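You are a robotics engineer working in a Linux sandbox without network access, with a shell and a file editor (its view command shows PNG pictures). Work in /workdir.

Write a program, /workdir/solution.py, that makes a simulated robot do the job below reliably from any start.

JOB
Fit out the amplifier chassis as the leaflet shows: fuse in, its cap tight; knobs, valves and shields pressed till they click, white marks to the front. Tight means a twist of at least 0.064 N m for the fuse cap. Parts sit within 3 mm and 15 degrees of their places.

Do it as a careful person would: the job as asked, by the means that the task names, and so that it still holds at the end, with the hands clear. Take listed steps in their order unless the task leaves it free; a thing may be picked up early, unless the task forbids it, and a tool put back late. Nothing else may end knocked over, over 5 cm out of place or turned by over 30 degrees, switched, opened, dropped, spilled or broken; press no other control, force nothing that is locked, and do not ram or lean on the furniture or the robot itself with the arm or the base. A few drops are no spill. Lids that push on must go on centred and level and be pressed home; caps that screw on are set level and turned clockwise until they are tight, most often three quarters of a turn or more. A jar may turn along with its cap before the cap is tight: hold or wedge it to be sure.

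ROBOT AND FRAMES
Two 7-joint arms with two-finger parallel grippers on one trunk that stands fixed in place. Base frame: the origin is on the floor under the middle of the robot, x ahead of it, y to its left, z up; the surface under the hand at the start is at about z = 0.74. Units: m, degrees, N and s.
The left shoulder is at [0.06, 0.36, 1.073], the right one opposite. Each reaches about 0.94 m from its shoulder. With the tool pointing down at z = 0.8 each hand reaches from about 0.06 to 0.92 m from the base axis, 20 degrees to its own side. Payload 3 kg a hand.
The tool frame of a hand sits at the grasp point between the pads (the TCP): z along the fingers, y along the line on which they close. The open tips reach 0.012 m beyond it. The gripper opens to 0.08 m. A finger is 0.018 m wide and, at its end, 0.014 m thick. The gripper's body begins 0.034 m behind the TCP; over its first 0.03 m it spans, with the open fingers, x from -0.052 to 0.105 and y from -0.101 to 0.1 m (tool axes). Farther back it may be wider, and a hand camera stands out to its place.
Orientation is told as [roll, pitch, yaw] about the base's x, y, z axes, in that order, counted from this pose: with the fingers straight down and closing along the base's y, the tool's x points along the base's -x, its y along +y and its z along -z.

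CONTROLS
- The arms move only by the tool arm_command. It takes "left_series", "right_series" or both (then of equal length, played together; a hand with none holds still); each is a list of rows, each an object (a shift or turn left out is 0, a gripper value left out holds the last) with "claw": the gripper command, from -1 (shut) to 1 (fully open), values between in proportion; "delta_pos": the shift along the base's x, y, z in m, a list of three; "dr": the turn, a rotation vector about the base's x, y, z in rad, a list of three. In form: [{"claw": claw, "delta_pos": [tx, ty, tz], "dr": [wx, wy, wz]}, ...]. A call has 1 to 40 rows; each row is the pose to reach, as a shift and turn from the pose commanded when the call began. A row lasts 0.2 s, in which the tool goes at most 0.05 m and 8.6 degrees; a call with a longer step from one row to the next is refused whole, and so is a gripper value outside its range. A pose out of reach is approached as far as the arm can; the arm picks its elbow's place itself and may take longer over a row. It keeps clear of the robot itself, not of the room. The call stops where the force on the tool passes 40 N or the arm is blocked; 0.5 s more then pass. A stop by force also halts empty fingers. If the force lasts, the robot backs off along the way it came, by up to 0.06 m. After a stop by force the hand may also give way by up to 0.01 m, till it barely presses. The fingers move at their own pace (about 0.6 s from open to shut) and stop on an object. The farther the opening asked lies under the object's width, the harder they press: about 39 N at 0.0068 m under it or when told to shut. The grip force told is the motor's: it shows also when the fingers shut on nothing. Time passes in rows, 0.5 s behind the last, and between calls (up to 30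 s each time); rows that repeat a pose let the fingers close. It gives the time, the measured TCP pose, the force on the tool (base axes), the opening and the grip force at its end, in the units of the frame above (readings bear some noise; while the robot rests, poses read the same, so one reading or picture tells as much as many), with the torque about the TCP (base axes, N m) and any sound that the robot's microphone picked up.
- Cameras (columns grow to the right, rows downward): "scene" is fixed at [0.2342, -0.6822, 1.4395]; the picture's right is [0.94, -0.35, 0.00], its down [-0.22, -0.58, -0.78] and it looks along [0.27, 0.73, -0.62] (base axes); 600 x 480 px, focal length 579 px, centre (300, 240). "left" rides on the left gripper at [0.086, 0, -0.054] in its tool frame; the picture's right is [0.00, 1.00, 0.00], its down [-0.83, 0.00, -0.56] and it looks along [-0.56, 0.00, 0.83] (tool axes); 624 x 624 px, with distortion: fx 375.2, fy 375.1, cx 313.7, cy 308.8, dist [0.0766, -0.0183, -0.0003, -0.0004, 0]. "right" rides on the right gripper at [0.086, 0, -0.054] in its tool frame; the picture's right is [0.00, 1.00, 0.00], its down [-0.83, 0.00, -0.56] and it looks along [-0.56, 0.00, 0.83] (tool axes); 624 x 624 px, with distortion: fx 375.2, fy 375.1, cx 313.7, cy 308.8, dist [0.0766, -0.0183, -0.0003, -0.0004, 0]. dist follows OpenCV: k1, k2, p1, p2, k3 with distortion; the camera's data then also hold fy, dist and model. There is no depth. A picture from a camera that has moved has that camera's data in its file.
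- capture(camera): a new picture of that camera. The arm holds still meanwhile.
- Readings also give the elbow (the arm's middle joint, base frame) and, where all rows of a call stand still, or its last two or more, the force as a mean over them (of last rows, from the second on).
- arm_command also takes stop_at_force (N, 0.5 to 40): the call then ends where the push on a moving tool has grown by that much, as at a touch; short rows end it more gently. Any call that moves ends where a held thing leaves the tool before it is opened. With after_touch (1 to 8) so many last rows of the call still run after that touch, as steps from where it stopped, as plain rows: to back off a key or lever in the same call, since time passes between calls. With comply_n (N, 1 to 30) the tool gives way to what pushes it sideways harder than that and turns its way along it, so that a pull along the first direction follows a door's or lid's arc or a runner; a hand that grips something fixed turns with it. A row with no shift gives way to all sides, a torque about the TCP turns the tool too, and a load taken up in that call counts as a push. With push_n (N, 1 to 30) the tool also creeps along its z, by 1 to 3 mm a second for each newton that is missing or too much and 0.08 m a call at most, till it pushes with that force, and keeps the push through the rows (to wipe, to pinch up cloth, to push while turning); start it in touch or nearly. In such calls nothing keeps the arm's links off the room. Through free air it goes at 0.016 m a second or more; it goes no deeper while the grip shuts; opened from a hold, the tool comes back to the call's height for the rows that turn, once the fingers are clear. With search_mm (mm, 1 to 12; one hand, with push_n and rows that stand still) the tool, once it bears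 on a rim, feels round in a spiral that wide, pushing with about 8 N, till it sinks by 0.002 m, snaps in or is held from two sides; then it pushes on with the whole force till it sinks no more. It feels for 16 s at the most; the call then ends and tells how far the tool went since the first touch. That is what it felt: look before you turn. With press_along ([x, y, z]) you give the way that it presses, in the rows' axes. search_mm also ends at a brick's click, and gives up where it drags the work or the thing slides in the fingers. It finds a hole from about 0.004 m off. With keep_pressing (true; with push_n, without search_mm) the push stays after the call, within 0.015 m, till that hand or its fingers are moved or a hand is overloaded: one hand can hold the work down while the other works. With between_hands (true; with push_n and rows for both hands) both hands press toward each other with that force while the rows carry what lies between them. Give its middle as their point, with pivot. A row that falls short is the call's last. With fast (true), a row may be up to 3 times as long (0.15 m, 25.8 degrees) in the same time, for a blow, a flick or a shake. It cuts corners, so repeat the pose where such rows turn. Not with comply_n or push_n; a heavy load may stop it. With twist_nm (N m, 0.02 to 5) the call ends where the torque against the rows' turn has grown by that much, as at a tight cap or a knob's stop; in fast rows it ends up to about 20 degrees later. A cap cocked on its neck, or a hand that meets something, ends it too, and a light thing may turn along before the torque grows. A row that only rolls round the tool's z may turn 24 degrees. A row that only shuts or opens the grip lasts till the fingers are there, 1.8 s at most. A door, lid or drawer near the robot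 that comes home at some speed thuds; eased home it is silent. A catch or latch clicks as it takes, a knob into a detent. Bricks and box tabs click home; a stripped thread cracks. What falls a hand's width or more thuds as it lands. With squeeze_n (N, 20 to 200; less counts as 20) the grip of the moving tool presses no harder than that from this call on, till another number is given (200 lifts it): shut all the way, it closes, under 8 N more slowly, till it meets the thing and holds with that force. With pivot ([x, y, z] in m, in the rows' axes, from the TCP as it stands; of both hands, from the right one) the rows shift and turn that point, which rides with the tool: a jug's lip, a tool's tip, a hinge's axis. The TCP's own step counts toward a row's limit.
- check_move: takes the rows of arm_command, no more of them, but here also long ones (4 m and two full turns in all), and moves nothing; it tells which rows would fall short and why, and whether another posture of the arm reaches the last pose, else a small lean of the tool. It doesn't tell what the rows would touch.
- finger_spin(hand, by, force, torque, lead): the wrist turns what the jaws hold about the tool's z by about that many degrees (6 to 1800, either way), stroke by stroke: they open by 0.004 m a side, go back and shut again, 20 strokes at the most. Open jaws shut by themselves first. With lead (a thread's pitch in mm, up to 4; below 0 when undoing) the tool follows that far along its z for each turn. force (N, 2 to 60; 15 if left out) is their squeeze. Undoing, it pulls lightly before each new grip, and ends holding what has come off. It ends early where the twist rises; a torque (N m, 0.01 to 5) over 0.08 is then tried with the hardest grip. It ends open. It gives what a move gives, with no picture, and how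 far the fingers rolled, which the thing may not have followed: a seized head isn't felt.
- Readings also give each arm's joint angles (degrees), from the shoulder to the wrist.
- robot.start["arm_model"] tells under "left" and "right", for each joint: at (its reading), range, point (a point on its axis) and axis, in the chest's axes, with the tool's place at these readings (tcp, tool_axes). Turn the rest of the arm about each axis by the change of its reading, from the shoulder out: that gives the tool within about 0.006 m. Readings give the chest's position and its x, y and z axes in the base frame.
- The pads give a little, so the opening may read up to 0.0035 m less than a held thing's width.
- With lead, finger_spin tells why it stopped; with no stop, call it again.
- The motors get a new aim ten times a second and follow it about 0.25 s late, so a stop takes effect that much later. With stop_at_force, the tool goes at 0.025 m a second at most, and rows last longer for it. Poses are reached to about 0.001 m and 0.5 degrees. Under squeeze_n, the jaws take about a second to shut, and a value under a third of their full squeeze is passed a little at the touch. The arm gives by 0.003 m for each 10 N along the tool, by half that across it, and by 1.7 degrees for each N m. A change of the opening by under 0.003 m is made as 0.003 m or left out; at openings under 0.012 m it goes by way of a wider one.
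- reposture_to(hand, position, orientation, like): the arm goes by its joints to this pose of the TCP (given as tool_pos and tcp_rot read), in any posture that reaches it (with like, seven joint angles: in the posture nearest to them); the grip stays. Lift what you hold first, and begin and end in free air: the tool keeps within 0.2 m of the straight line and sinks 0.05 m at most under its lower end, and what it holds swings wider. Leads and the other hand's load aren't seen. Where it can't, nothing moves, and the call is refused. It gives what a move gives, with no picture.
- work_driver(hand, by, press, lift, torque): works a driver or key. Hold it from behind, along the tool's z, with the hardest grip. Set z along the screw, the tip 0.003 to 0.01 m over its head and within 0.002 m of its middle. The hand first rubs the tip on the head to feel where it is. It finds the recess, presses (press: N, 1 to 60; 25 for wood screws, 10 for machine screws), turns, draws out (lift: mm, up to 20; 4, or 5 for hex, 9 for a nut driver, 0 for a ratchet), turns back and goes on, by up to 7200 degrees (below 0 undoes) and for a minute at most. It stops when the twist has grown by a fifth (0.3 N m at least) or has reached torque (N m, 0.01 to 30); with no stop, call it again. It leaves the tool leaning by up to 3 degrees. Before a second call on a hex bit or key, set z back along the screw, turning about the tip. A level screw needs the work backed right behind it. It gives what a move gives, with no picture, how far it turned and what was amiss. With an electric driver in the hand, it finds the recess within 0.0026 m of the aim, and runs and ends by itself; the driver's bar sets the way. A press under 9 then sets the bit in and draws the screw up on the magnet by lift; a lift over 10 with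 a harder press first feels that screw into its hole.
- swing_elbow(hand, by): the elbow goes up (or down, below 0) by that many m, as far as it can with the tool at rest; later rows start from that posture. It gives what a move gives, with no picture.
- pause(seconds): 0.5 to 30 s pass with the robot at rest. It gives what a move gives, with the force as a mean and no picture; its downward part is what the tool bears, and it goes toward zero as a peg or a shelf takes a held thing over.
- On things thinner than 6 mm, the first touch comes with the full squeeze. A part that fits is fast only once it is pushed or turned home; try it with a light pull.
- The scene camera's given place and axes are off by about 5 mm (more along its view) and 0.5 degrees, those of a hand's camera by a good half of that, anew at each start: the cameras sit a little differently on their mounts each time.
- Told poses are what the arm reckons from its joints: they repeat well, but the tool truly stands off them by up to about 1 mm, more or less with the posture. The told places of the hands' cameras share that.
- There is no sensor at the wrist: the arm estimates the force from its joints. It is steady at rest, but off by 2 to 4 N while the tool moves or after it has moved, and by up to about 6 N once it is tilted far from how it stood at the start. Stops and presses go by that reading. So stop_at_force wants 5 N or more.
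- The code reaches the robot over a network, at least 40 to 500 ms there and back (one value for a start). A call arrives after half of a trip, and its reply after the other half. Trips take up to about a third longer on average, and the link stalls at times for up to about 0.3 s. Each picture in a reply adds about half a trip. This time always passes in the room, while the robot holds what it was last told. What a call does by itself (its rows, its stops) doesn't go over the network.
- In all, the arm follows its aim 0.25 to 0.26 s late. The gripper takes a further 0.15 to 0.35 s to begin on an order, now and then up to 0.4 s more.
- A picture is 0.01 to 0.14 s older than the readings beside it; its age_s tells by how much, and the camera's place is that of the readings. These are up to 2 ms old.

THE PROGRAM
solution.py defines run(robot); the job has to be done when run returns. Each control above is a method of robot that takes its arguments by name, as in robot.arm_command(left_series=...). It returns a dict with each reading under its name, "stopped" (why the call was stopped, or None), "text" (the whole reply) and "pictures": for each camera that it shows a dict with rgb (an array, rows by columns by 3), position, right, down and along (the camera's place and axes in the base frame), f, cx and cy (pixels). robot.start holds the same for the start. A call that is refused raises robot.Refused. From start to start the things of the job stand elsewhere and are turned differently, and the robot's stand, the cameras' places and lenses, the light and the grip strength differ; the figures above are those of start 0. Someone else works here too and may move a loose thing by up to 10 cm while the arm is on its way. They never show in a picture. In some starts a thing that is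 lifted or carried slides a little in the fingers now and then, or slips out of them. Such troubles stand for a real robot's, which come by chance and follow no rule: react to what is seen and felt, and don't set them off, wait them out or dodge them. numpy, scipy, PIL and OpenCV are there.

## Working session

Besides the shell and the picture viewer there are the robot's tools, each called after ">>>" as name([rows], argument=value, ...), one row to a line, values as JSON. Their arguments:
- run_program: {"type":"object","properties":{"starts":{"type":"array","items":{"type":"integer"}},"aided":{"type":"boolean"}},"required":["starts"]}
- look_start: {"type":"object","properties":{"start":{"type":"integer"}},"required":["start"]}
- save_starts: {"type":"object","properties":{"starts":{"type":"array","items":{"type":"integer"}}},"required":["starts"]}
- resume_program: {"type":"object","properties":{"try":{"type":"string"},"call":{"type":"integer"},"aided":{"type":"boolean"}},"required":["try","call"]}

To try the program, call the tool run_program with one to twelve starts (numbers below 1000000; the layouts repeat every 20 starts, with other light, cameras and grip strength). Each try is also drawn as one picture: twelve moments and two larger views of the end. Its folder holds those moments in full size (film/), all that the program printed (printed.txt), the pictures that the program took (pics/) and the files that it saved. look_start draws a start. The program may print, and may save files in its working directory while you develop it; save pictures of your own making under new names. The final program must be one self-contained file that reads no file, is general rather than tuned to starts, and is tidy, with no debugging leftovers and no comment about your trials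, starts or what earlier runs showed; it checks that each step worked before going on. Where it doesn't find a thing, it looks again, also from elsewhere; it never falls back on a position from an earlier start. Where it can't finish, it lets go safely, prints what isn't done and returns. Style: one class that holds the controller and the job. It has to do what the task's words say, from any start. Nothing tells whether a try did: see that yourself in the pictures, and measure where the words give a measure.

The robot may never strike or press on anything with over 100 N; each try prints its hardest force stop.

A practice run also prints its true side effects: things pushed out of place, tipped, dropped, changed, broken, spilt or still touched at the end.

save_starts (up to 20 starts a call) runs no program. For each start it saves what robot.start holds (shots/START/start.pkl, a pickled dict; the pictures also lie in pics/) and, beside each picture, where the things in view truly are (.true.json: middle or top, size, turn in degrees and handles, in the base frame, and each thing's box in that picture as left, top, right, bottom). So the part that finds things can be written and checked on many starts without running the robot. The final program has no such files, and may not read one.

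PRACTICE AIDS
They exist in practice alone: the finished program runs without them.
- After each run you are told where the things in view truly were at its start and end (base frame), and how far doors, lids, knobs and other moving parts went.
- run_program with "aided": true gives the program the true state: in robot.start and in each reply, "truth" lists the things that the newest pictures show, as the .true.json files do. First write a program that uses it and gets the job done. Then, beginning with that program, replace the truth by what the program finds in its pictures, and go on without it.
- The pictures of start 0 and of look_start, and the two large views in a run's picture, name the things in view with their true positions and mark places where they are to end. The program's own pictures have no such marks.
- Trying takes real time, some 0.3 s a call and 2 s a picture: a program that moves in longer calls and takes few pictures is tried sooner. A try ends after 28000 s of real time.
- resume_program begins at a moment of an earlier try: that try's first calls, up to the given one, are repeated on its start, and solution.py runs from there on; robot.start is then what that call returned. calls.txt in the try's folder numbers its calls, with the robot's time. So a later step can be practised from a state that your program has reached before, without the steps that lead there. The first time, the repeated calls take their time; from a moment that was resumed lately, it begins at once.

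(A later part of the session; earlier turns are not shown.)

View /tmp/a.png

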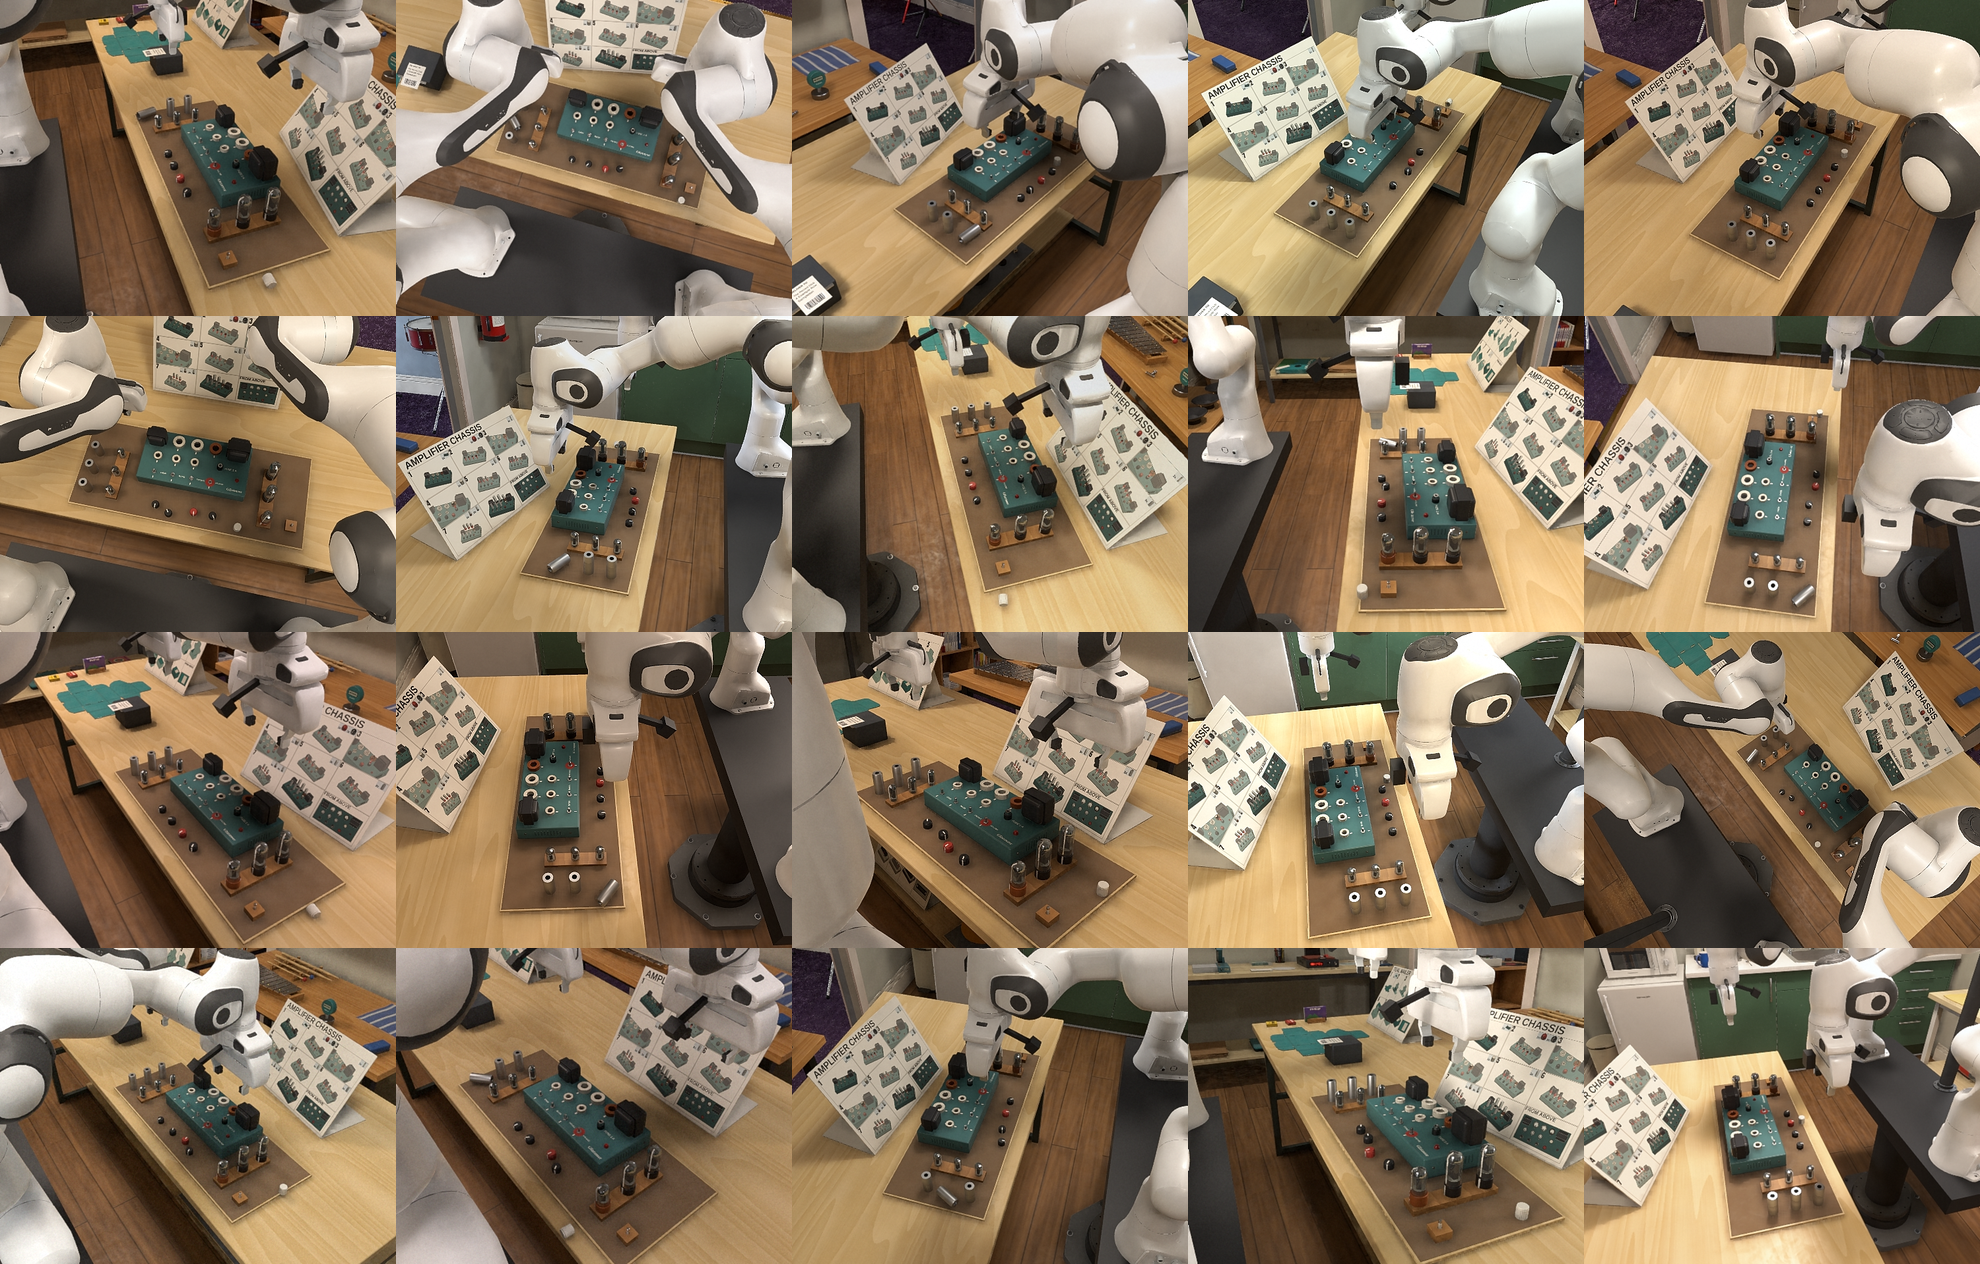

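```bash
mkdir -p /workdir/dev && cd /workdir && cat > dev/aided1.py <<'EOF'
import pickle
from types import SimpleNamespace as Item
import cv2
import numpy as np
from scipy.spatial.transform import Rotation

FLIP = np.diag([-1.0, 1.0, -1.0])
UP = np.array([0.0, 0.0, 1.0])
TABLE, BOARD, RACK, PLATE = 0.740, 0.749, 0.765, 0.801
SHOULDER = {"left": np.array([0.06, 0.36, 1.073]), "right": np.array([0.06, -0.36, 1.073])}
PARK = {"left": (0.40, 0.50, 1.10, 0, 0, 0), "right": (0.40, -0.50, 1.10, 0, 0, 0)}
KINDS = {
    "black knob": Item(t="black pointer", length=0.017, radius=0.0105, grip=0.017, rim=0.815, home=0.804, marked=True),
    "red knob": Item(t="red pointer", length=0.017, radius=0.0105, grip=0.017, rim=0.815, home=0.804, marked=True),
    "fuse": Item(t="long fuse", length=0.032, radius=0.003, grip=0.032, rim=0.8206, home=0.801, marked=False),
    "fuse cap": Item(t="fuse cap", length=0.024, radius=0.0105, grip=0.021, rim=0.821, home=0.816, marked=False),
    "small valve": Item(t="small valve", length=0.054, radius=0.0105, grip=0.045, rim=0.810, home=0.803, marked=True),
    "shield": Item(t="valve shield", length=0.061, radius=0.0145, grip=0.054, rim=0.8097, home=0.801, marked=False),
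    "rectifier": Item(t="rectifier", length=0.083, radius=0.0155, grip=0.071, rim=0.814, home=0.803, marked=True),
    "power valve": Item(t="power valve", length=0.099, radius=0.0155, grip=0.087, rim=0.814, home=0.803, marked=True),
}
STEPS = ([("black knob", (-0.055, y)) for y in (0.11, 0.055, 0.0)] + [("red knob", (-0.055, -0.055))]
         + [("fuse", (-0.006, -0.075)), ("fuse cap", (-0.006, -0.075))]
         + [(k, (-0.006, y)) for k in ("small valve", "shield") for y in (0.0, 0.055, 0.11)]
         + [("rectifier", (0.048, -0.052)), ("power valve", (0.048, 0.058)), ("power valve", (0.048, 0.003))])
# x, y, half x, half y, rounding, top
CHASSIS = ([(0, 0, 0.08, 0.16, 0, PLATE), (0.048, -0.12, 0.028, 0.035, 0, 0.863), (0.049, 0.1245, 0.023, 0.0285, 0, 0.851),
            (-0.006, -0.075, 0, 0, 0.009, 0.821), (-0.034, -0.128, 0, 0, 0.007, 0.812)]
           + [(-0.055, y, 0, 0, 0.004, 0.817) for y in (0.11, 0.055, 0, -0.055)]
           + [(-0.006, y, 0, 0, 0.012, 0.810) for y in (0.11, 0.055, 0)]
           + [(0.048, y, 0, 0, 0.018, 0.814) for y in (0.058, 0.003, -0.052)])
BENCH = [(0.25, 0, 0.48, 2, 0, TABLE), (-0.04, 0, 0.145, 0.35, 0, BOARD), (-0.055, -0.228, 0.095, 0.02, 0, RACK),
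         (-0.07, 0.225, 0.08, 0.013, 0, RACK), (-0.125, -0.305, 0.016, 0.016, 0, RACK)] + [
         (0.30 + 0.025 * k, 0, 0.15, 0.30, 0, 0.80 + 0.055 * k) for k in range(5)]


def axes(rpy):
    return Rotation.from_euler("xyz", rpy, degrees=True).as_matrix() @ FLIP


def wrap(a):
    return (a + 180) % 360 - 180


def shell(x, y, z, step=0.006):
    grid = np.stack(np.meshgrid(*[np.linspace(a, b, int((b - a) / step) + 2) for a, b in (x, y, z)], indexing="ij"), -1)
    keep = np.ones(grid.shape[:3], bool)
    keep[1:-1, 1:-1, 1:] = False
    keep[1:-1, 1:-1, 0] = False
    keep[:, :, -1] = True
    return grid[keep]


class Fitter:
    def __init__(self, robot):
        self.robot, self.state = robot, robot.start
        self.aim = {h: np.r_[robot.start[h + "_tool_pos"], robot.start[h + "_tcp_rot"]] for h in SHOULDER}
        ring = np.array([(0.046 * np.cos(a), 0.046 * np.sin(a), z) for a in np.arange(0, 6.28, 0.3) for z in (-0.107, -0.15, -0.2, -0.25)])
        self.body = np.vstack([shell((-0.02, 0.02), (-0.102, 0.102), (-0.075, -0.034), 0.007), shell((-0.052, -0.02), (-0.03, 0.03), (-0.082, -0.045), 0.008),
                               shell((0.078, 0.111), (-0.016, 0.016), (-0.083, -0.049), 0.008), shell((0.02, 0.08), (-0.008, 0.008), (-0.1, -0.07), 0.008), ring])
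        f = shell((-0.01, 0.01), (0, 0.014), (-0.034, 0.012), 0.005)
        f[:, 1] *= np.interp(f[:, 2], (-0.022, 0.012), (26 / 14, 1))
        self.finger = f
        self.seen = {}
        self.held = None
        self.fitted = []
        self.rng = np.random.default_rng(0)
        self.track(robot.start)

    # ---- truth
    def track(self, r):
        now = r.get("truth") or []
        if not hasattr(self, "all"): self.all = []
        for t in now:
            c = np.array(t["centre"])
            same = [o for o in self.all if o["name"] == t["name"]]
            if any(np.linalg.norm(o["centre"] - c) < 0.0025 and abs(wrap(o["yaw"] - t["yaw"])) < 5 for o in same): continue
            gone = [o for o in same if not any(u["name"] == t["name"] and np.linalg.norm(o["centre"] - np.array(u["centre"])) < 0.0025 and abs(wrap(o["yaw"] - u["yaw"])) < 5 for u in now)]
            count = {"black pointer knob": 3, "small valve": 3, "valve shield": 3, "power valve": 2}.get(t["name"], 1)
            if len(same) >= count and gone:
                o = min(gone, key=lambda o: np.linalg.norm(o["centre"] - c))
                if self.held is None or o is not self.held:
                    print(f"   !! MOVED t={r.get('time_s')} {t['name']} {o['centre']} {o['yaw']} {o['tilt']} -> {c} {t['yaw']} {t['tilt']}")
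                o.update(t, centre=c)
            else:
                self.all.append(dict(t, centre=c))

    def parts(self):
        out = []
        for t in self.all:
            for name, k in KINDS.items():
                if k.t in t["name"]:
                    out.append(Item(name=name, kind=k, centre=t["centre"], mark=t["yaw"] - 90, tilt=t["tilt"], foot=t["foot_top_z"][0], top=t["foot_top_z"][1], t=t))
        return out

    def chassis(self):
        return [t for t in self.all if "chassis" in t["name"]][0]["centre"][:2]

    # ---- motion
    def measured(self, hand):
        pose = np.r_[self.state[hand + "_tool_pos"], self.state[hand + "_tcp_rot"]]
        pose[5] = self.aim[hand][5] + wrap(pose[5] - self.aim[hand][5])
        return pose

    def rows(self, start, poses):
        base = axes(start[3:])
        return [{"delta_pos": (p[:3] - start[:3]).tolist(), "dr": Rotation.from_matrix(axes(p[3:]) @ base.T).as_rotvec().tolist()} for p in poses]

    def path(self, start, goals, step=0.045, turn=8.0):
        poses = []
        for goal in goals:
            goal = np.array(goal, float)
            n = int(max(np.linalg.norm(goal[:3] - start[:3]) / step, np.linalg.norm(goal[3:] - start[3:]) / turn)) + 1
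            poses += list(np.linspace(start, goal, n + 1)[1:])
            start = goal
        return poses

    def send(self, hand, poses, opening=None, **options):
        rows = self.rows(self.aim[hand], poses)
        if opening is not None:
            for row in rows: row["claw"] = opening / 0.04 - 1
        self.state = self.robot.arm_command(**{hand + "_series": rows}, **options)
        self.track(self.state)
        self.aim[hand] = poses[-1].copy()
        now = self.measured(hand)
        self.err = now - self.aim[hand]
        extra = [l for l in self.state["text"].split("\n") if not l.startswith(("left_", "right_", "chest", "time_s", "left joints", "right joints"))]
        print(f"  t={self.state['time_s']:.1f} {hand} aim {np.round(poses[-1], 4).tolist()} err {np.round(self.err[:3] * 1000, 1)} {np.round(self.err[3:], 1)} F {self.state[hand + '_wrist_force']} w {self.state[hand + '_gripper_width']} {options or ''} {extra or ''}")
        arrived = np.linalg.norm(self.err[:3]) < 0.003 and np.abs(self.err[3:]).max() < 2
        if self.state["stopped"] or not arrived and "push_n" not in options:
            self.aim[hand] = now
        return arrived and not self.state["stopped"]

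    def move(self, hand, *goals, step=0.045, **options):
        poses = self.path(self.aim[hand], goals, step)
        return all(self.send(hand, poses[k:k + 40], **options) for k in range(0, len(poses), 40))

    def hold(self, hand, n=1, **options):
        return self.send(hand, [self.aim[hand]] * n, **options)

    def reachable(self, hand, goals):
        r = self.robot.check_move(**{hand + "_series": self.rows(self.aim[hand], self.path(self.aim[hand], goals, 0.3, 60))})
        print("  check", {k: v for k, v in r.items() if k not in ("truth", "pictures", "text")} if not hasattr(self, "once") else "", r["text"][:300])
        self.once = 1
        return "short" not in r["text"] or "no row" in r["text"].lower()

    def obstacles(self, skip=None):
        c = self.chassis()
        out = [(x + c[0], y + c[1], *rest) for x, y, *rest in CHASSIS] + [(x + self.c0[0], y + self.c0[1], *rest) for x, y, *rest in BENCH]
        for p in self.parts():
            if skip is None or p.t is not skip.t:
                out.append((*p.centre[:2], 0, 0, p.kind.radius if p.tilt < 30 else max(p.kind.length / 2, p.kind.radius), p.top))
        return np.array(out)

    def clearance(self, pose, opening, world):
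        pts = np.vstack([self.body, self.finger + (0, opening / 2, 0), (self.finger + (0, opening / 2, 0)) * (1, -1, 1)]) @ axes(pose[3:]).T + pose[:3]
        pts = pts[pts[:, 2] < world[:, 5].max() + 0.02]
        near = world[np.linalg.norm(np.maximum(np.abs(world[:, :2] - pose[:2]) - world[:, 2:4], 0), axis=1) < 0.25]
        side = np.hypot(np.maximum(np.abs(pts[:, :1] - near[:, 0]) - near[:, 2], 0), np.maximum(np.abs(pts[:, 1:2] - near[:, 1]) - near[:, 3], 0)) - near[:, 4]
        return np.hypot(np.maximum(side, 0), np.maximum(pts[:, 2:] - near[:, 5], 0)).min(initial=1)

    def strain(self, hand, pose):
        z = axes(pose[3:])[:, 2]
        arm = pose[:3] - 0.207 * z - SHOULDER[hand]
        span = np.hypot(arm @ z, np.linalg.norm(np.cross(arm, z)) - 0.088)
        twist = (np.degrees(np.arctan2(arm[1], arm[0])) - pose[5]) * (1 if hand == "right" else -1)
        if span > 0.712 or not -205 < twist < 115: return np.inf
        return max(span - 0.62, 0) * 20 + max(abs(twist + 45) - 130, 0) / 30 + abs(pose[5]) / 180 + abs(pose[4]) / 15

    def options(self, hand, point, pitch, yaws, opening, world):
        out = []
        for yaw in yaws:
            pose = np.r_[point, 0, pitch, yaw]
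            cost = self.strain(hand, pose)
            if cost < np.inf:
                gap = self.clearance(pose, opening, world)
                cost = cost + max(0.010 - gap, 0) * 500 if gap > 0.0015 else np.inf
            out.append(cost)
        return np.array(out)

    def plan(self, part, seat):
        k = part.kind
        world = self.obstacles(part)
        a = np.r_[part.centre[:2], part.foot + k.grip]
        b = np.r_[seat, k.home + k.grip]
        yaws = np.arange(-260, 261, 10.0)
        turn = wrap(180 - part.mark) if k.marked else 0
        plans = []
        for pitch in (0, -10, -20, -30):
            for hand in SHOULDER:
                take = self.options(hand, a, pitch, yaws, 2 * k.radius + 0.012, world)
                put = self.options(hand, b, pitch, yaws + turn, 2 * k.radius + 0.006, world)
                if part.name == "fuse cap": put[yaws != 0] = np.inf
                for i, j in zip(*np.nonzero(np.isfinite(take[:, None] + put))):
                    if not k.marked or (yaws[i] - yaws[j]) % 360 == 0:
                        plans.append((take[i] + put[j] + abs(yaws[i] - yaws[j] - turn) / 360, hand, np.r_[a, 0, pitch, yaws[i]], np.r_[b, 0, pitch, yaws[j] + turn]))
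            if plans and min(p[0] for p in plans) < 2 * (abs(pitch) + 10) / 15: break
        for cost, hand, take, put in sorted(plans, key=lambda p: p[0])[:6]:
            self.clear_for(hand)
            up = np.array([0, 0, 0.07, 0, 0, 0])
            if self.reachable(hand, [take + up, take, take + up, put + up, put]):
                print("  plan", round(cost, 2), hand, np.round(take, 3), np.round(put, 3))
                return hand, take, put

    def clear_for(self, hand):
        other = "left" if hand == "right" else "right"
        if np.linalg.norm(self.aim[other][:3] - PARK[other][:3]) > 0.02:
            self.travel(other, np.array(PARK[other], float))

    def travel(self, hand, goal, below=0.0, **options):
        start = self.aim[hand]
        high = 0.92 + below
        a, b = start.copy(), goal.copy()
        a[2], b[2] = max(a[2], high), max(b[2], high)
        return self.move(hand, a, b, goal, **options)

    def snap(self, hand, name=None):
        r = self.robot.capture(camera=hand)
        self.track(r)
        if name:
            pickle.dump(dict(pic=r["pictures"][hand], pose=self.measured(hand), truth=r.get("truth"), w=self.state[hand + "_gripper_width"], hand=hand), open(name + ".pkl", "wb"))

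    def inhand(self, hand, part, tag):
        m = self.measured(hand)
        t = part.t
        rel = (t["centre"] - m[:3]) @ axes(m[3:])
        print(f"   in hand {tag}: {np.round(rel * 1000, 1)} spin {wrap(t['yaw'] - m[5]):.0f} tilt {t['tilt']} foot {t['foot_top_z'][0]}")
        return rel

    def fit(self, n, name, place):
        k = KINDS[name]
        print("==", n, name, place)
        free = [p for p in self.parts() if p.name == name and p.foot < 0.79 and p.tilt < 10]
        if not free: return print("  skip")
        seat = self.chassis() + place
        part = min(free, key=lambda p: p.centre[0] * (name != "black knob") - p.centre[1] * (name == "black knob"))
        for attempt in range(3):
            part = [p for p in self.parts() if p.t is part.t][0]
            plan = self.plan(part, seat)
            if not plan: return print("  NO PLAN")
            hand, take, put = plan
            self.travel(hand, take + (0, 0, 0.05, 0, 0, 0), opening=2 * k.radius + 0.012)
            self.snap(hand, f"{n:02d}a")
            if np.linalg.norm(part.t["centre"] - part.centre) < 0.002: break
        self.move(hand, take, step=0.02)
        self.snap(hand, f"{n:02d}b")
        self.held = part.t
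        self.hold(hand, opening=0.0)
        self.snap(hand, f"{n:02d}c")
        r0 = self.inhand(hand, part, "shut")
        high = take.copy(); high[2] = 0.905 + k.grip if n > 12 else 0.875 + k.grip
        self.move(hand, high, step=0.03)
        self.inhand(hand, part, "lifted")
        over = put.copy(); over[2] = high[2]
        self.move(hand, over, step=0.04)
        self.inhand(hand, part, "over")
        put[2] = k.rim + k.grip + 0.008
        self.move(hand, put, step=0.02)
        self.snap(hand, f"{n:02d}d")
        r1 = self.inhand(hand, part, "hover")
        if np.linalg.norm(r1 - r0) > 0.0018: print("   !! SLID", np.round((r1 - r0) * 1000, 1))
        if self.state[hand + "_gripper_width"] < 0.002 or np.linalg.norm(r1 - r0) > 0.03:
            print("   !! LOST"); self.held = None; self.snap("scene"); return
        a = self.rng.uniform(0, 6.28)
        off = OFFSET * np.array([np.cos(a), np.sin(a)])
        put[:2] += self.chassis() + place - part.t["centre"][:2] + off if np.linalg.norm(r1 - r0) > 0.0018 else off
        print("   offset", np.round(off * 1000, 1))
        self.move(hand, put)
        down = put.copy(); down[2] = k.home + k.grip + (0.003 if name == "fuse" else -0.002)
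        self.move(hand, down, step=0.002, stop_at_force=6)
        self.inhand(hand, part, "touch")
        force = {"fuse": 8, "fuse cap": 8}.get(name, 28)
        if name != "fuse" or self.state["stopped"]:
            self.hold(hand, 3, push_n=force, search_mm=5, press_along=[0, 0, -1])
            self.inhand(hand, part, "searched")
        self.snap(hand, f"{n:02d}e")
        self.aim[hand] = self.measured(hand)
        self.hold(hand, opening=2 * k.radius + 0.007)
        self.aim[hand] = self.measured(hand)
        self.move(hand, self.aim[hand] + (0, 0, 0.04, 0, 0, 0), step=0.02)
        self.snap(hand, f"{n:02d}f")
        print("   RESULT", name, np.round((part.t["centre"][:2] - self.chassis() - place) * 1000), part.t["yaw"], part.t["tilt"], round((part.t["foot_top_z"][0] - k.home) * 1000))
        self.held = None

    def run(self):
        self.c0 = self.chassis()
        for hand in SHOULDER:
            self.move(hand, np.r_[self.c0 + (-0.1, 0.2 if hand == "left" else -0.2), 1.08, 0, 0, 0])
            self.snap(hand)
        for n, (name, place) in enumerate(STEPS):
            self.fit(n, name, np.array(place))
        for hand in SHOULDER: self.clear_for(hand)


OFFSET = 0.002


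def run(robot):
    Fitter(robot).run()
EOF
cp dev/aided1.py solution.py
```

```text
(no output)
```

>>> run_program(starts=[12], aided=true)

```text
start 12: the program ran to its end; ended at 386 s after 264 calls; force stops 0; side effects: none; picture: runs/011_start12/film.png
truly, at the start (base frame, m): long fuse middle [0.465, -0.235, 0.765], turned -90.0 degrees; black pointer knob middle [0.466, 0.15, 0.757], turned 145.0 degrees; black pointer knob middle [0.45, -0.01, 0.757], turned -55.0 degrees; black pointer knob middle [0.469, 0.091, 0.757], turned -10.0 degrees; red pointer knob middle [0.45, 0.046, 0.757], turned -80.0 degrees; small valve middle [0.46, 0.295, 0.779], turned -90.0 degrees; valve shield middle [0.46, 0.37, 0.779], turned -90.0 degrees; small valve middle [0.52, 0.295, 0.779], turned -120.0 degrees; valve shield middle [0.52, 0.37, 0.779], turned -90.0 degrees; small valve middle [0.58, 0.295, 0.779], turned -75.0 degrees; valve shield middle [0.58, 0.37, 0.779], turned -90.0 degrees; power valve middle [0.605, -0.158, 0.8], turned -70.0 degrees; power valve middle [0.535, -0.158, 0.8], turned -90.0 degrees; rectifier valve middle [0.465, -0.158, 0.792], turned -125.0 degrees; fuse cap middle [0.595, -0.263, 0.761], turned -155.0 degrees; amplifier chassis middle [0.59, 0.07, 0.806], turned -90.0 degrees
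truly, at the end (base frame, m): long fuse middle [0.465, -0.235, 0.765], turned -90.0 degrees; black pointer knob middle [0.535, 0.18, 0.813], turned -89.0 degrees; black pointer knob middle [0.535, 0.07, 0.813], turned -94.0 degrees; black pointer knob middle [0.535, 0.125, 0.813], turned -90.0 degrees; red pointer knob middle [0.535, 0.015, 0.813], turned -90.0 degrees; small valve middle [0.584, 0.07, 0.83], turned -90.0 degrees; valve shield middle [0.584, 0.07, 0.833], turned -122.0 degrees; small valve middle [0.584, 0.124, 0.831], turned -88.0 degrees; valve shield middle [0.584, 0.125, 0.832], turned -51.0 degrees; small valve middle [0.584, 0.18, 0.83], turned -89.0 degrees; valve shield middle [0.584, 0.18, 0.832], turned -120.0 degrees; power valve middle [0.638, 0.073, 0.854], turned -83.0 degrees; power valve middle [0.638, 0.128, 0.854], turned -78.0 degrees; rectifier valve middle [0.638, 0.018, 0.845], turned -90.0 degrees; fuse cap middle [0.584, -0.005, 0.828], turned -113.0 degrees; address label middle [0.563, 0.74, 0.815], turned -90.0 degrees
3  0.5] [-0.1  0.   0.2] F [-0.6, 0.7, -0.3] w 0.0377  
  check  every row is in reach
  plan 0.95 right [ 0.605 -0.158  0.838  0.     0.    60.   ] [ 0.638  0.073  0.89   0.     0.    40.   ]
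  t=350.1 right aim [0.605, -0.158, 0.888, 0.0, 0.0, 60.0] err [0.4 0.1 0. ] [ 0.2 -0.3  0. ] F [-0.7, -0.8, -1.2] w 0.0428  
  t=351.4 right aim [0.605, -0.158, 0.838, 0.0, 0.0, 60.0] err [ 0.6  0.5 -0.2] [ 0.2 -0.4  0. ] F [-1.6, -0.2, 0.9] w 0.0428  
  t=353.1 right aim [0.605, -0.158, 0.838, 0.0, 0.0, 60.0] err [ 0.5  0.3 -0.1] [ 0.2 -0.4  0. ] F [-1.7, -0.4, 0.9] w 0.0289  
   in hand shut: [ 0.8  0.2 37.9] spin -130 tilt 0 foot 0.751
  t=354.9 right aim [0.605, -0.158, 0.992, 0.0, 0.0, 60.0] err [ 0.6 -0.6 -0.1] [ 0.2 -0.4 -0.1] F [-0.7, 0.4, -0.6] w 0.0282  
   in hand lifted: [ 0.5 -0.7 47.9] spin -124 tilt 1 foot 0.894
  t=356.7 right aim [0.638, 0.073, 0.992, 0.0, 0.0, 40.0] err [ 0.7 -0.6  0.4] [ 0.2  0.  -0.2] F [0.0, -1.0, -0.5] w 0.0282  
   in hand over: [ 1.4 -0.8 47.4] spin -124 tilt 1 foot 0.895
  t=358.2 right aim [0.638, 0.073, 0.909, 0.0, 0.0, 40.0] err [0.5 0.3 0.5] [ 0.3 -0.3 -0.1] F [0.3, 0.6, -0.1] w 0.0282  
   in hand hover: [ 0.8 -0.2 48.5] spin -124 tilt 0 foot 0.812
   !! SLID [ 0.1 -0.3 10.6]
   offset [2.  0.4]
  t=359.1 right aim [0.64, 0.0734, 0.909, 0.0, 0.0, 40.0] err [-0.7 -0.2  0.8] [ 0.2 -0.1 -0.1] F [-3.0, 0.0, 0.6] w 0.0282  
  t=361.1 right aim [0.64, 0.0734, 0.888, 0.0, 0.0, 40.0] err [ 0.1  0.6 13.8] [ 0.2 -0.2 -0.1] F [-0.3, 0.2, 0.0] w 0.0282 {'stop_at_force': 6} ["stopped in row 7 (right hand): the force on the tool changed by as much as was asked; the commanded pose now lies on the row's line, as far along as the tool got"]
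   in hand touch: [ 1.7 -0.2 47.8] spin -124 tilt 1 foot 0.804
  t=378.2 right aim [0.6401, 0.074, 0.9018, 0.2, -0.2, 39.9] err [ 0.7 -6.7 -0.4] [ 0.8 -0.4  0.1] F [-2.6, 5.4, 7.7] w 0.0286 {'push_n': 28, 'search_mm': 5, 'press_along': [0, 0, -1]} ['the right tool went since the first touch: [0.0007, -0.0064, -0.0004]']
   in hand searched: [-0.6  1.8 47.4] spin -123 tilt 4 foot 0.803
  t=380.3 right aim [0.6408, 0.0673, 0.9014, 1.0, -0.6, 40.0] err [-0.1  0.3  0.5] [-0.1  0.   0. ] F [-0.5, 0.1, 0.1] w 0.0384  
  t=381.5 right aim [0.6407, 0.0676, 0.9419, 0.9, -0.6, 40.0] err [ 1.1 -4.1 -4.9] [-0.9  0.3  0. ] F [-1.6, -2.1, -0.8] w 0.0384  
   RESULT power valve [ 0. -0.] -83.0 0 1
  t=385.5 right aim [0.4, -0.5, 1.1, 0.0, 0.0, 0.0] err [0.2 0.3 0. ] [ 0.1  0.1 -0.1] F [-0.2, -0.9, -0.3] w 0.0384
```

```bash
cd /workdir && grep -v '^  t=\|check' runs/011_start12/printed.txt | cut -c1-200; grep -m1 check runs/011_start12/printed.txt; grep search_mm runs/011_start12/printed.txt | sed 's/aim.*err/err/; s/{.*}//' | cut -c1-260
```

```text
== 0 black knob [-0.055  0.11 ]
  plan 4.92 right [ 0.466  0.15   0.766  0.     0.    10.   ] [  0.535   0.18    0.821   0.      0.    135.   ]
   in hand shut: [ 0.1 -0.1  9.2] spin 135 tilt 0 foot 0.749
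   in hand lifted: [-0.1  0.1  8.9] spin 136 tilt 0 foot 0.875
   in hand over: [-0.1  0.   8. ] spin 136 tilt 0 foot 0.875
   in hand hover: [0.5 0.4 9.2] spin 136 tilt 0 foot 0.823
   offset [-1.3 -1.5]
   in hand touch: [0.6 0.4 8.9] spin 136 tilt 0 foot 0.816
   in hand searched: [ 0.5 -0.   7.4] spin 136 tilt 0 foot 0.804
   RESULT black knob [ 0. -0.] -89.0 0 0
== 1 black knob [-0.055  0.055]
  plan 5.51 left [  0.469   0.091   0.766   0.      0.    -10.   ] [  0.535   0.125   0.821   0.      0.    -90.   ]
   in hand shut: [-0.3 -0.2  8.7] spin 0 tilt 0 foot 0.749
   in hand lifted: [-0.   0.3  8.6] spin 0 tilt 0 foot 0.876
   in hand over: [-0.5 -0.5  8.1] spin 0 tilt 0 foot 0.875
   in hand hover: [ 0.  -0.4  8.5] spin 0 tilt 0 foot 0.824
   offset [-0.2  2. ]
   in hand touch: [-0.6 -0.5  8.3] spin 0 tilt 1 foot 0.815
   in hand searched: [-0.3  0.1  6.7] spin 0 tilt 0 foot 0.804
   RESULT black knob [ 0. -0.] -90.0 0 0
== 2 black knob [-0.055  0.   ]
  plan 3.79 left [ 0.45  -0.01   0.766  0.     0.    10.   ] [  0.535   0.07    0.821   0.      0.    -25.   ]
   in hand shut: [ 0.5 -0.   9.7] spin -65 tilt 0 foot 0.749
   in hand lifted: [0.2 0.  9.1] spin -65 tilt 0 foot 0.875
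   in hand over: [ 0.5 -0.1  8.5] spin -65 tilt 0 foot 0.875
   in hand hover: [ 1.  -0.1  9.5] spin -65 tilt 0 foot 0.823
   offset [1.9 0.5]
   in hand touch: [ 0.8 -0.7  8.9] spin -65 tilt 0 foot 0.816
   in hand searched: [ 0.9 -0.2  5.2] spin -70 tilt 0 foot 0.804
   RESULT black knob [0. 0.] -94.0 0 0
== 3 red knob [-0.055 -0.055]
  plan 3.58 left [ 0.45   0.046  0.766  0.     0.    10.   ] [0.535 0.015 0.821 0.    0.    0.   ]
   in hand shut: [0.1 0.5 8.4] spin -90 tilt 0 foot 0.749
   in hand lifted: [ 0.1 -0.3  7.6] spin -90 tilt 0 foot 0.875
   in hand over: [0.3 0.3 7.6] spin -90 tilt 0 foot 0.875
   in hand hover: [ 0.2 -0.5  8.4] spin -90 tilt 0 foot 0.824
   offset [2.  0.2]
   in hand touch: [-0.  -0.4  8.3] spin -90 tilt 0 foot 0.816
   in hand searched: [ 0.2 -0.   6.3] spin -90 tilt 0 foot 0.804
   RESULT red knob [ 0. -0.] -90.0 0 0
== 4 fuse [-0.006 -0.075]
  NO PLAN
== 5 fuse cap [-0.006 -0.075]
  plan 2.77 right [  0.595  -0.263   0.77    0.      0.    -40.   ] [ 0.584 -0.005  0.837  0.     0.     0.   ]
   in hand shut: [ 0.5 -0.2  9.7] spin -115 tilt 0 foot 0.749
   in hand lifted: [0.3 0.1 9. ] spin -114 tilt 1 foot 0.875
   in hand over: [ 0.2 -0.4  9.6] spin -114 tilt 1 foot 0.875
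   in hand hover: [ 0.4 -0.2  9.9] spin -114 tilt 1 foot 0.829
   offset [ 0.8 -1.8]
   in hand touch: [ 0.9 -0.4  9.2] spin -114 tilt 0 foot 0.821
   in hand searched: [ 0.4 -0.1  9.1] spin -113 tilt 0 foot 0.816
   RESULT fuse cap [-0. -0.] -113.0 0 0
== 6 small valve [-0.006  0.   ]
  plan 0.0 left [0.46  0.295 0.797 0.    0.    0.   ] [0.584 0.07  0.848 0.    0.    0.   ]
   in hand shut: [-0.2 -0.1 18.3] spin -90 tilt 0 foot 0.752
   in hand lifted: [-0.  -0.1 18. ] spin -90 tilt 0 foot 0.875
   in hand over: [-0.4  0.2 18.6] spin -90 tilt 0 foot 0.875
   in hand hover: [ 0.   0.7 18. ] spin -90 tilt 0 foot 0.819
   offset [ 1.7 -1. ]
   in hand touch: [-0.4  0.2 18.7] spin -90 tilt 0 foot 0.809
   in hand searched: [-0.1  0.1 18.3] spin -90 tilt 0 foot 0.803
   RESULT small valve [-0.  0.] -90.0 0 0
== 7 small valve [-0.006  0.055]
  plan 0.25 left [0.52  0.295 0.797 0.    0.    0.   ] [ 0.584  0.125  0.848  0.     0.    30.   ]
   in hand shut: [-0.6  0.4 18.1] spin -120 tilt 0 foot 0.752
   in hand lifted: [-0.9  0.4 17.9] spin -120 tilt 1 foot 0.874
   in hand over: [-0.2  0.3 17.9] spin -120 tilt 1 foot 0.875
   in hand hover: [-0.6  0.5 18.3] spin -120 tilt 1 foot 0.818
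   offset [-1.6 -1.2]
   in hand touch: [-1.4  0.3 18. ] spin -120 tilt 1 foot 0.808
   in hand searched: [-2.1 -0.2 17.1] spin -122 tilt 6 foot 0.803
   RESULT small valve [-2. -1.] -93.0 6 0
== 8 small valve [-0.006  0.11 ]
  plan 0.8 left [  0.58    0.295   0.797   0.      0.    -10.   ] [  0.584   0.18    0.848   0.      0.    -25.   ]
   in hand shut: [ 0.5 -0.2 17.8] spin -65 tilt 0 foot 0.752
   in hand lifted: [ 0.1  0.1 17.9] spin -65 tilt 0 foot 0.875
   in hand over: [ 0.2 -0.4 18. ] spin -65 tilt 1 foot 0.875
   in hand hover: [ 0.5 -0.3 17.8] spin -65 tilt 1 foot 0.818
   offset [-0.3 -2. ]
   in hand touch: [ 0.5  0.3 17.9] spin -65 tilt 1 foot 0.808
   in hand searched: [ 0.8 -0.2 17. ] spin -64 tilt 1 foot 0.803
   RESULT small valve [-0. -0.] -89.0 1 0
== 9 shield [-0.006  0.   ]
  plan 1.69 left [0.46  0.37  0.803 0.    0.    0.   ] [  0.584   0.07    0.855   0.      0.    -30.   ]
   in hand shut: [ 0.2 -0.2 23. ] spin -90 tilt 0 foot 0.749
   in hand lifted: [-0.6 -0.3 22.1] spin -90 tilt 1 foot 0.875
   in hand over: [-0.4 -0.3 22.8] spin -90 tilt 0 foot 0.875
   in hand hover: [-0.4 -0.4 22.7] spin -90 tilt 0 foot 0.818
   offset [-1.9 -0.5]
   in hand touch: [-0.5  0.3 22.5] spin -90 tilt 2 foot 0.802
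   in hand searched: [ 1.1 -0.8 21.9] spin -89 tilt 2 foot 0.802
   RESULT shield [-1.  0.] -120.0 2 1
== 10 shield [-0.006  0.055]
  plan 2.09 left [0.52  0.37  0.803 0.    0.    0.   ] [ 0.584  0.125  0.855  0.     0.    40.   ]
   in hand shut: [ 0.4  0.6 23.7] spin -90 tilt 0 foot 0.749
   in hand lifted: [-0.1  0.1 22.7] spin -90 tilt 0 foot 0.875
   in hand over: [ 0.2 -0.7 22.8] spin -90 tilt 0 foot 0.875
   in hand hover: [ 0.3 -0.2 23.1] spin -90 tilt 0 foot 0.818
   offset [ 1.8 -0.8]
   in hand touch: [ 0.5 -0.2 22.5] spin -90 tilt 0 foot 0.81
   !! MOVED t=257.0 small valve [0.582 0.124 0.831] -93.0 6 -> [0.584 0.125 0.831] -88.0 0
   in hand searched: [-0.2  0.2 22. ] spin -91 tilt 0 foot 0.801
   RESULT shield [-0. -0.] -51.0 0 0
== 11 shield [-0.006  0.11 ]
  plan 2.51 left [0.58  0.37  0.803 0.    0.    0.   ] [  0.584   0.18    0.855   0.      0.    -30.   ]
   in hand shut: [ 0.2  0.2 23.6] spin -90 tilt 0 foot 0.749
   in hand lifted: [-0.1  0.1 23.1] spin -90 tilt 0 foot 0.874
   in hand over: [-0.6  0.3 23. ] spin -90 tilt 0 foot 0.874
   in hand hover: [-0.4 -0.6 23.2] spin -90 tilt 1 foot 0.817
   offset [ 0.8 -1.8]
   in hand touch: [ 0.2 -0.3 23.5] spin -90 tilt 0 foot 0.81
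   in hand searched: [ 0.9  0.1 21.8] spin -90 tilt 0 foot 0.801
   RESULT shield [-0. -0.] -120.0 0 0
== 12 rectifier [ 0.048 -0.052]
  plan 0.62 right [ 0.465 -0.158  0.822  0.     0.    30.   ] [6.38e-01 1.80e-02 8.74e-01 0.00e+00 0.00e+00 6.50e+01]
   in hand shut: [ 0.1 -0.3 29.7] spin -155 tilt 0 foot 0.751
   in hand lifted: [-0.5  0.1 28.8] spin -155 tilt 0 foot 0.875
   in hand over: [ 0.7 -0.2 29.4] spin -155 tilt 0 foot 0.875
   in hand hover: [ 0.5 -0.2 29.6] spin -155 tilt 0 foot 0.823
   offset [2. 0.]
   in hand touch: [ 0.3 -0.1 29. ] spin -155 tilt 0 foot 0.812
   in hand searched: [ 0.4 -0.1 28.6] spin -155 tilt 0 foot 0.803
   RESULT rectifier [ 0. -0.] -90.0 0 0
== 13 power valve [0.048 0.058]
  plan 0.0 left [ 0.535 -0.158  0.838  0.     0.     0.   ] [0.638 0.128 0.89  0.    0.    0.   ]
   in hand shut: [ 0.4  0.  38.4] spin -90 tilt 0 foot 0.751
   in hand lifted: [ 0.6 -0.5 39. ] spin -84 tilt 0 foot 0.905
   in hand over: [ 0.5  0.5 39.2] spin -84 tilt 0 foot 0.905
   in hand hover: [ 0.8  0.3 39.1] spin -83 tilt 0 foot 0.822
   offset [ 1.2 -1.6]
   in hand touch: [ 0.3 -0.1 38.4] spin -83 tilt 0 foot 0.812
   in hand searched: [ 2.6 -1.1 36.5] spin -77 tilt 5 foot 0.803
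   RESULT power valve [ 0. -0.] -78.0 0 1
== 14 power valve [0.048 0.003]
  plan 0.95 right [ 0.605 -0.158  0.838  0.     0.    60.   ] [ 0.638  0.073  0.89   0.     0.    40.   ]
   in hand shut: [ 0.8  0.2 37.9] spin -130 tilt 0 foot 0.751
   in hand lifted: [ 0.5 -0.7 47.9] spin -124 tilt 1 foot 0.894
   in hand over: [ 1.4 -0.8 47.4] spin -124 tilt 1 foot 0.895
   in hand hover: [ 0.8 -0.2 48.5] spin -124 tilt 0 foot 0.812
   !! SLID [ 0.1 -0.3 10.6]
   offset [2.  0.4]
   in hand touch: [ 1.7 -0.2 47.8] spin -124 tilt 1 foot 0.804
   in hand searched: [-0.6  1.8 47.4] spin -123 tilt 4 foot 0.803
   RESULT power valve [ 0. -0.] -83.0 0 1
  check {'stopped': None, 'every row is in reach': ''} every row is in reach
  t=24.1 right err [  0.8   1.6 -12.5] [-0.4  0.1 -0.7] F [0.3, 0.1, 0.9] w 0.0207  ['the right tool went since the first touch: [0.0002, 0.0005, -0.0113]', 'heard: snap', 'stopped in row 3 (right hand): it sank and bears again, or is held from two sides; the 
  t=51.7 left err [  0.4  -1.3 -12.6] [ 0.3 -0.1 -0.1] F [0.5, -1.3, -0.5] w 0.0204  ['the left tool went since the first touch: [-0.0001, -0.0008, -0.0116]', 'heard: snap', 'stopped in row 3 (left hand): it sank and bears again, or is held from two sides; the
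  t=73.2 left err [ -1.1  -0.5 -14.7] [-0.1  0.1  1.5] F [-2.0, -1.6, 1.8] w 0.0204  ['the left tool went since the first touch: [-0.001, -0.0006, -0.0151]', 'heard: snap', 'stopped in row 3 (left hand): it sank and bears again, or is held from two sides; the 
  t=91.8 left err [ -1.9   0.6 -13. ] [ 0.  -0.6 -0.1] F [1.1, -0.4, -0.1] w 0.0211  ['the left tool went since the first touch: [-0.0022, 0.0006, -0.013]', 'heard: snap', 'stopped in row 3 (left hand): it sank and bears again, or is held from two sides; the c
  t=121.5 right err [-1.5  1.8 -5.1] [-0.5  0.3 -0.1] F [-1.5, -0.5, 1.8] w 0.019  ['the right tool went since the first touch: [-0.0014, 0.0017, -0.0049]', 'stopped in row 3 (right hand): it sank and bears again, or is held from two sides; the commanded pose 
  t=144.6 left err [-1.7  1.1 -6.4] [0.2 0.  0. ] F [-0.3, 0.9, 0.5] w 0.0201  ['the left tool went since the first touch: [-0.0015, 0.001, -0.0065]', 'heard: snap', 'stopped in row 3 (left hand): it sank and bears again, or is held from two sides; the command
  t=177.4 left err [-2.8 -0.8 -4.9] [-0.3  0.2 -0.9] F [0.0, -2.1, 9.0] w 0.0201  ['the left tool went since the first touch: [-0.0029, -0.0006, -0.0012]']
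  t=200.7 left err [ 0.9  2.  -5.9] [-2.5  0.3 -0.1] F [-0.6, -1.3, 0.4] w 0.0201  ['the left tool went since the first touch: [0.0008, 0.0015, -0.0016]', 'heard: snap', 'stopped in row 3 (left hand): it sank and bears again, or is held from two sides; the com
  t=234.3 left err [ 2.   0.1 -0.6] [ 0.   0.2 -1.2] F [-0.3, -1.9, 6.9] w 0.0286  ['the left tool went since the first touch: [0.0013, 0.0003, -0.0002]']
  t=257.0 left err [-2.2  1.3 -9.5] [0.1 0.2 0.1] F [0.8, 0.9, 1.4] w 0.0286  ['the left tool went since the first touch: [-0.0023, 0.0016, -0.0095]', 'heard: snap', 'stopped in row 3 (left hand): it sank and bears again, or is held from two sides; the command
  t=276.8 left err [-0.7  1.4 -9.7] [-0.1 -0.3 -0.1] F [-1.9, 1.1, 2.7] w 0.0286  ['the left tool went since the first touch: [-0.0012, 0.0017, -0.0095]', 'heard: snap', 'stopped in row 3 (left hand): it sank and bears again, or is held from two sides; the com
  t=299.3 right err [-1.  -0.1 -9.4] [ 0.1 -0.3  0. ] F [-1.1, -0.8, 1.8] w 0.0258  ['the right tool went since the first touch: [-0.0009, -0.0001, -0.0088]', 'heard: snap', 'stopped in row 3 (right hand): it sank and bears again, or is held from two sides; th
  t=339.7 left err [ 5.3  2.1 -9.9] [-0.1  0.  -0.9] F [-4.6, 0.5, 7.3] w 0.0289  ['the left tool went since the first touch: [0.0051, 0.002, -0.0021]']
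  t=378.2 right err [ 0.7 -6.7 -0.4] [ 0.8 -0.4  0.1] F [-2.6, 5.4, 7.7] w 0.0286  ['the right tool went since the first touch: [0.0007, -0.0064, -0.0004]']
```

```bash
cd /workdir && python3 - <<'EOF'
s=open('dev/aided1.py').read()
a=s.index('        force = {"fuse": 8')
b=s.index('        self.snap(hand, f"{n:02d}e")')
s=s[:a]+'''        grip = k.grip + (r1 - r0)[2] * (np.linalg.norm(r1 - r0) > 0.0018)
        depth = lambda: k.rim + grip - self.measured(hand)[2]
        force = {"fuse": 8, "fuse cap": 8}.get(name, 28)
        if depth() < 0.0035:
            self.hold(hand, 5, push_n=min(force, 12), press_along=[0, 0, -1])
            print("   depth after nudge", round(depth() * 1000, 1))
        if depth() < 0.0035:
            self.hold(hand, 3, push_n=force, search_mm=5, press_along=[0, 0, -1])
            self.inhand(hand, part, "searched")
        if force > 10 and "snap" not in self.state["text"]:
            self.hold(hand, 8, push_n=force, press_along=[0, 0, -1])
            self.inhand(hand, part, "pushed")
'''+s[b:]
s=s.replace('        self.snap(hand, f"{n:02d}e")\n','').replace('        self.snap(hand, f"{n:02d}b")\n','')
s=s.replace('rim=0.8206, home=0.801','rim=0.8206, home=0.8045').replace('k.home + k.grip + (0.003 if name == "fuse" else -0.002)','k.home + k.grip + (0 if name == "fuse" else -0.002)')
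s=s.replace('        self.move(hand, put)\n        down','        if OFFSET or np.linalg.norm(r1 - r0) > 0.0018: self.move(hand, put)\n        down').replace('OFFSET = 0.002','OFFSET = 0.0')
s=s.replace('put[2] = k.rim + k.grip + 0.008','put[2] = k.rim + k.grip + 0.015')
s=s.replace('''            self.snap(hand)
        for n,''','''            self.snap(hand)
        for k, (hand, y) in enumerate((("left", 0.24), ("right", -0.24), ("right", 0))):
            self.clear_for(hand)
            self.move(hand, np.r_[self.c0 + (-0.0, y), 1.02, 0, 20, 0] if self.c0[0] < 0.6 else np.r_[self.c0 + (-0.08, y), 1.02, 0, 0, 0])
            self.snap(hand, f"survey{k}")
        for n,''')
open('dev/aided1.py','w').write(s)
EOF
cp dev/aided1.py solution.py
```

```text
(no output)
```

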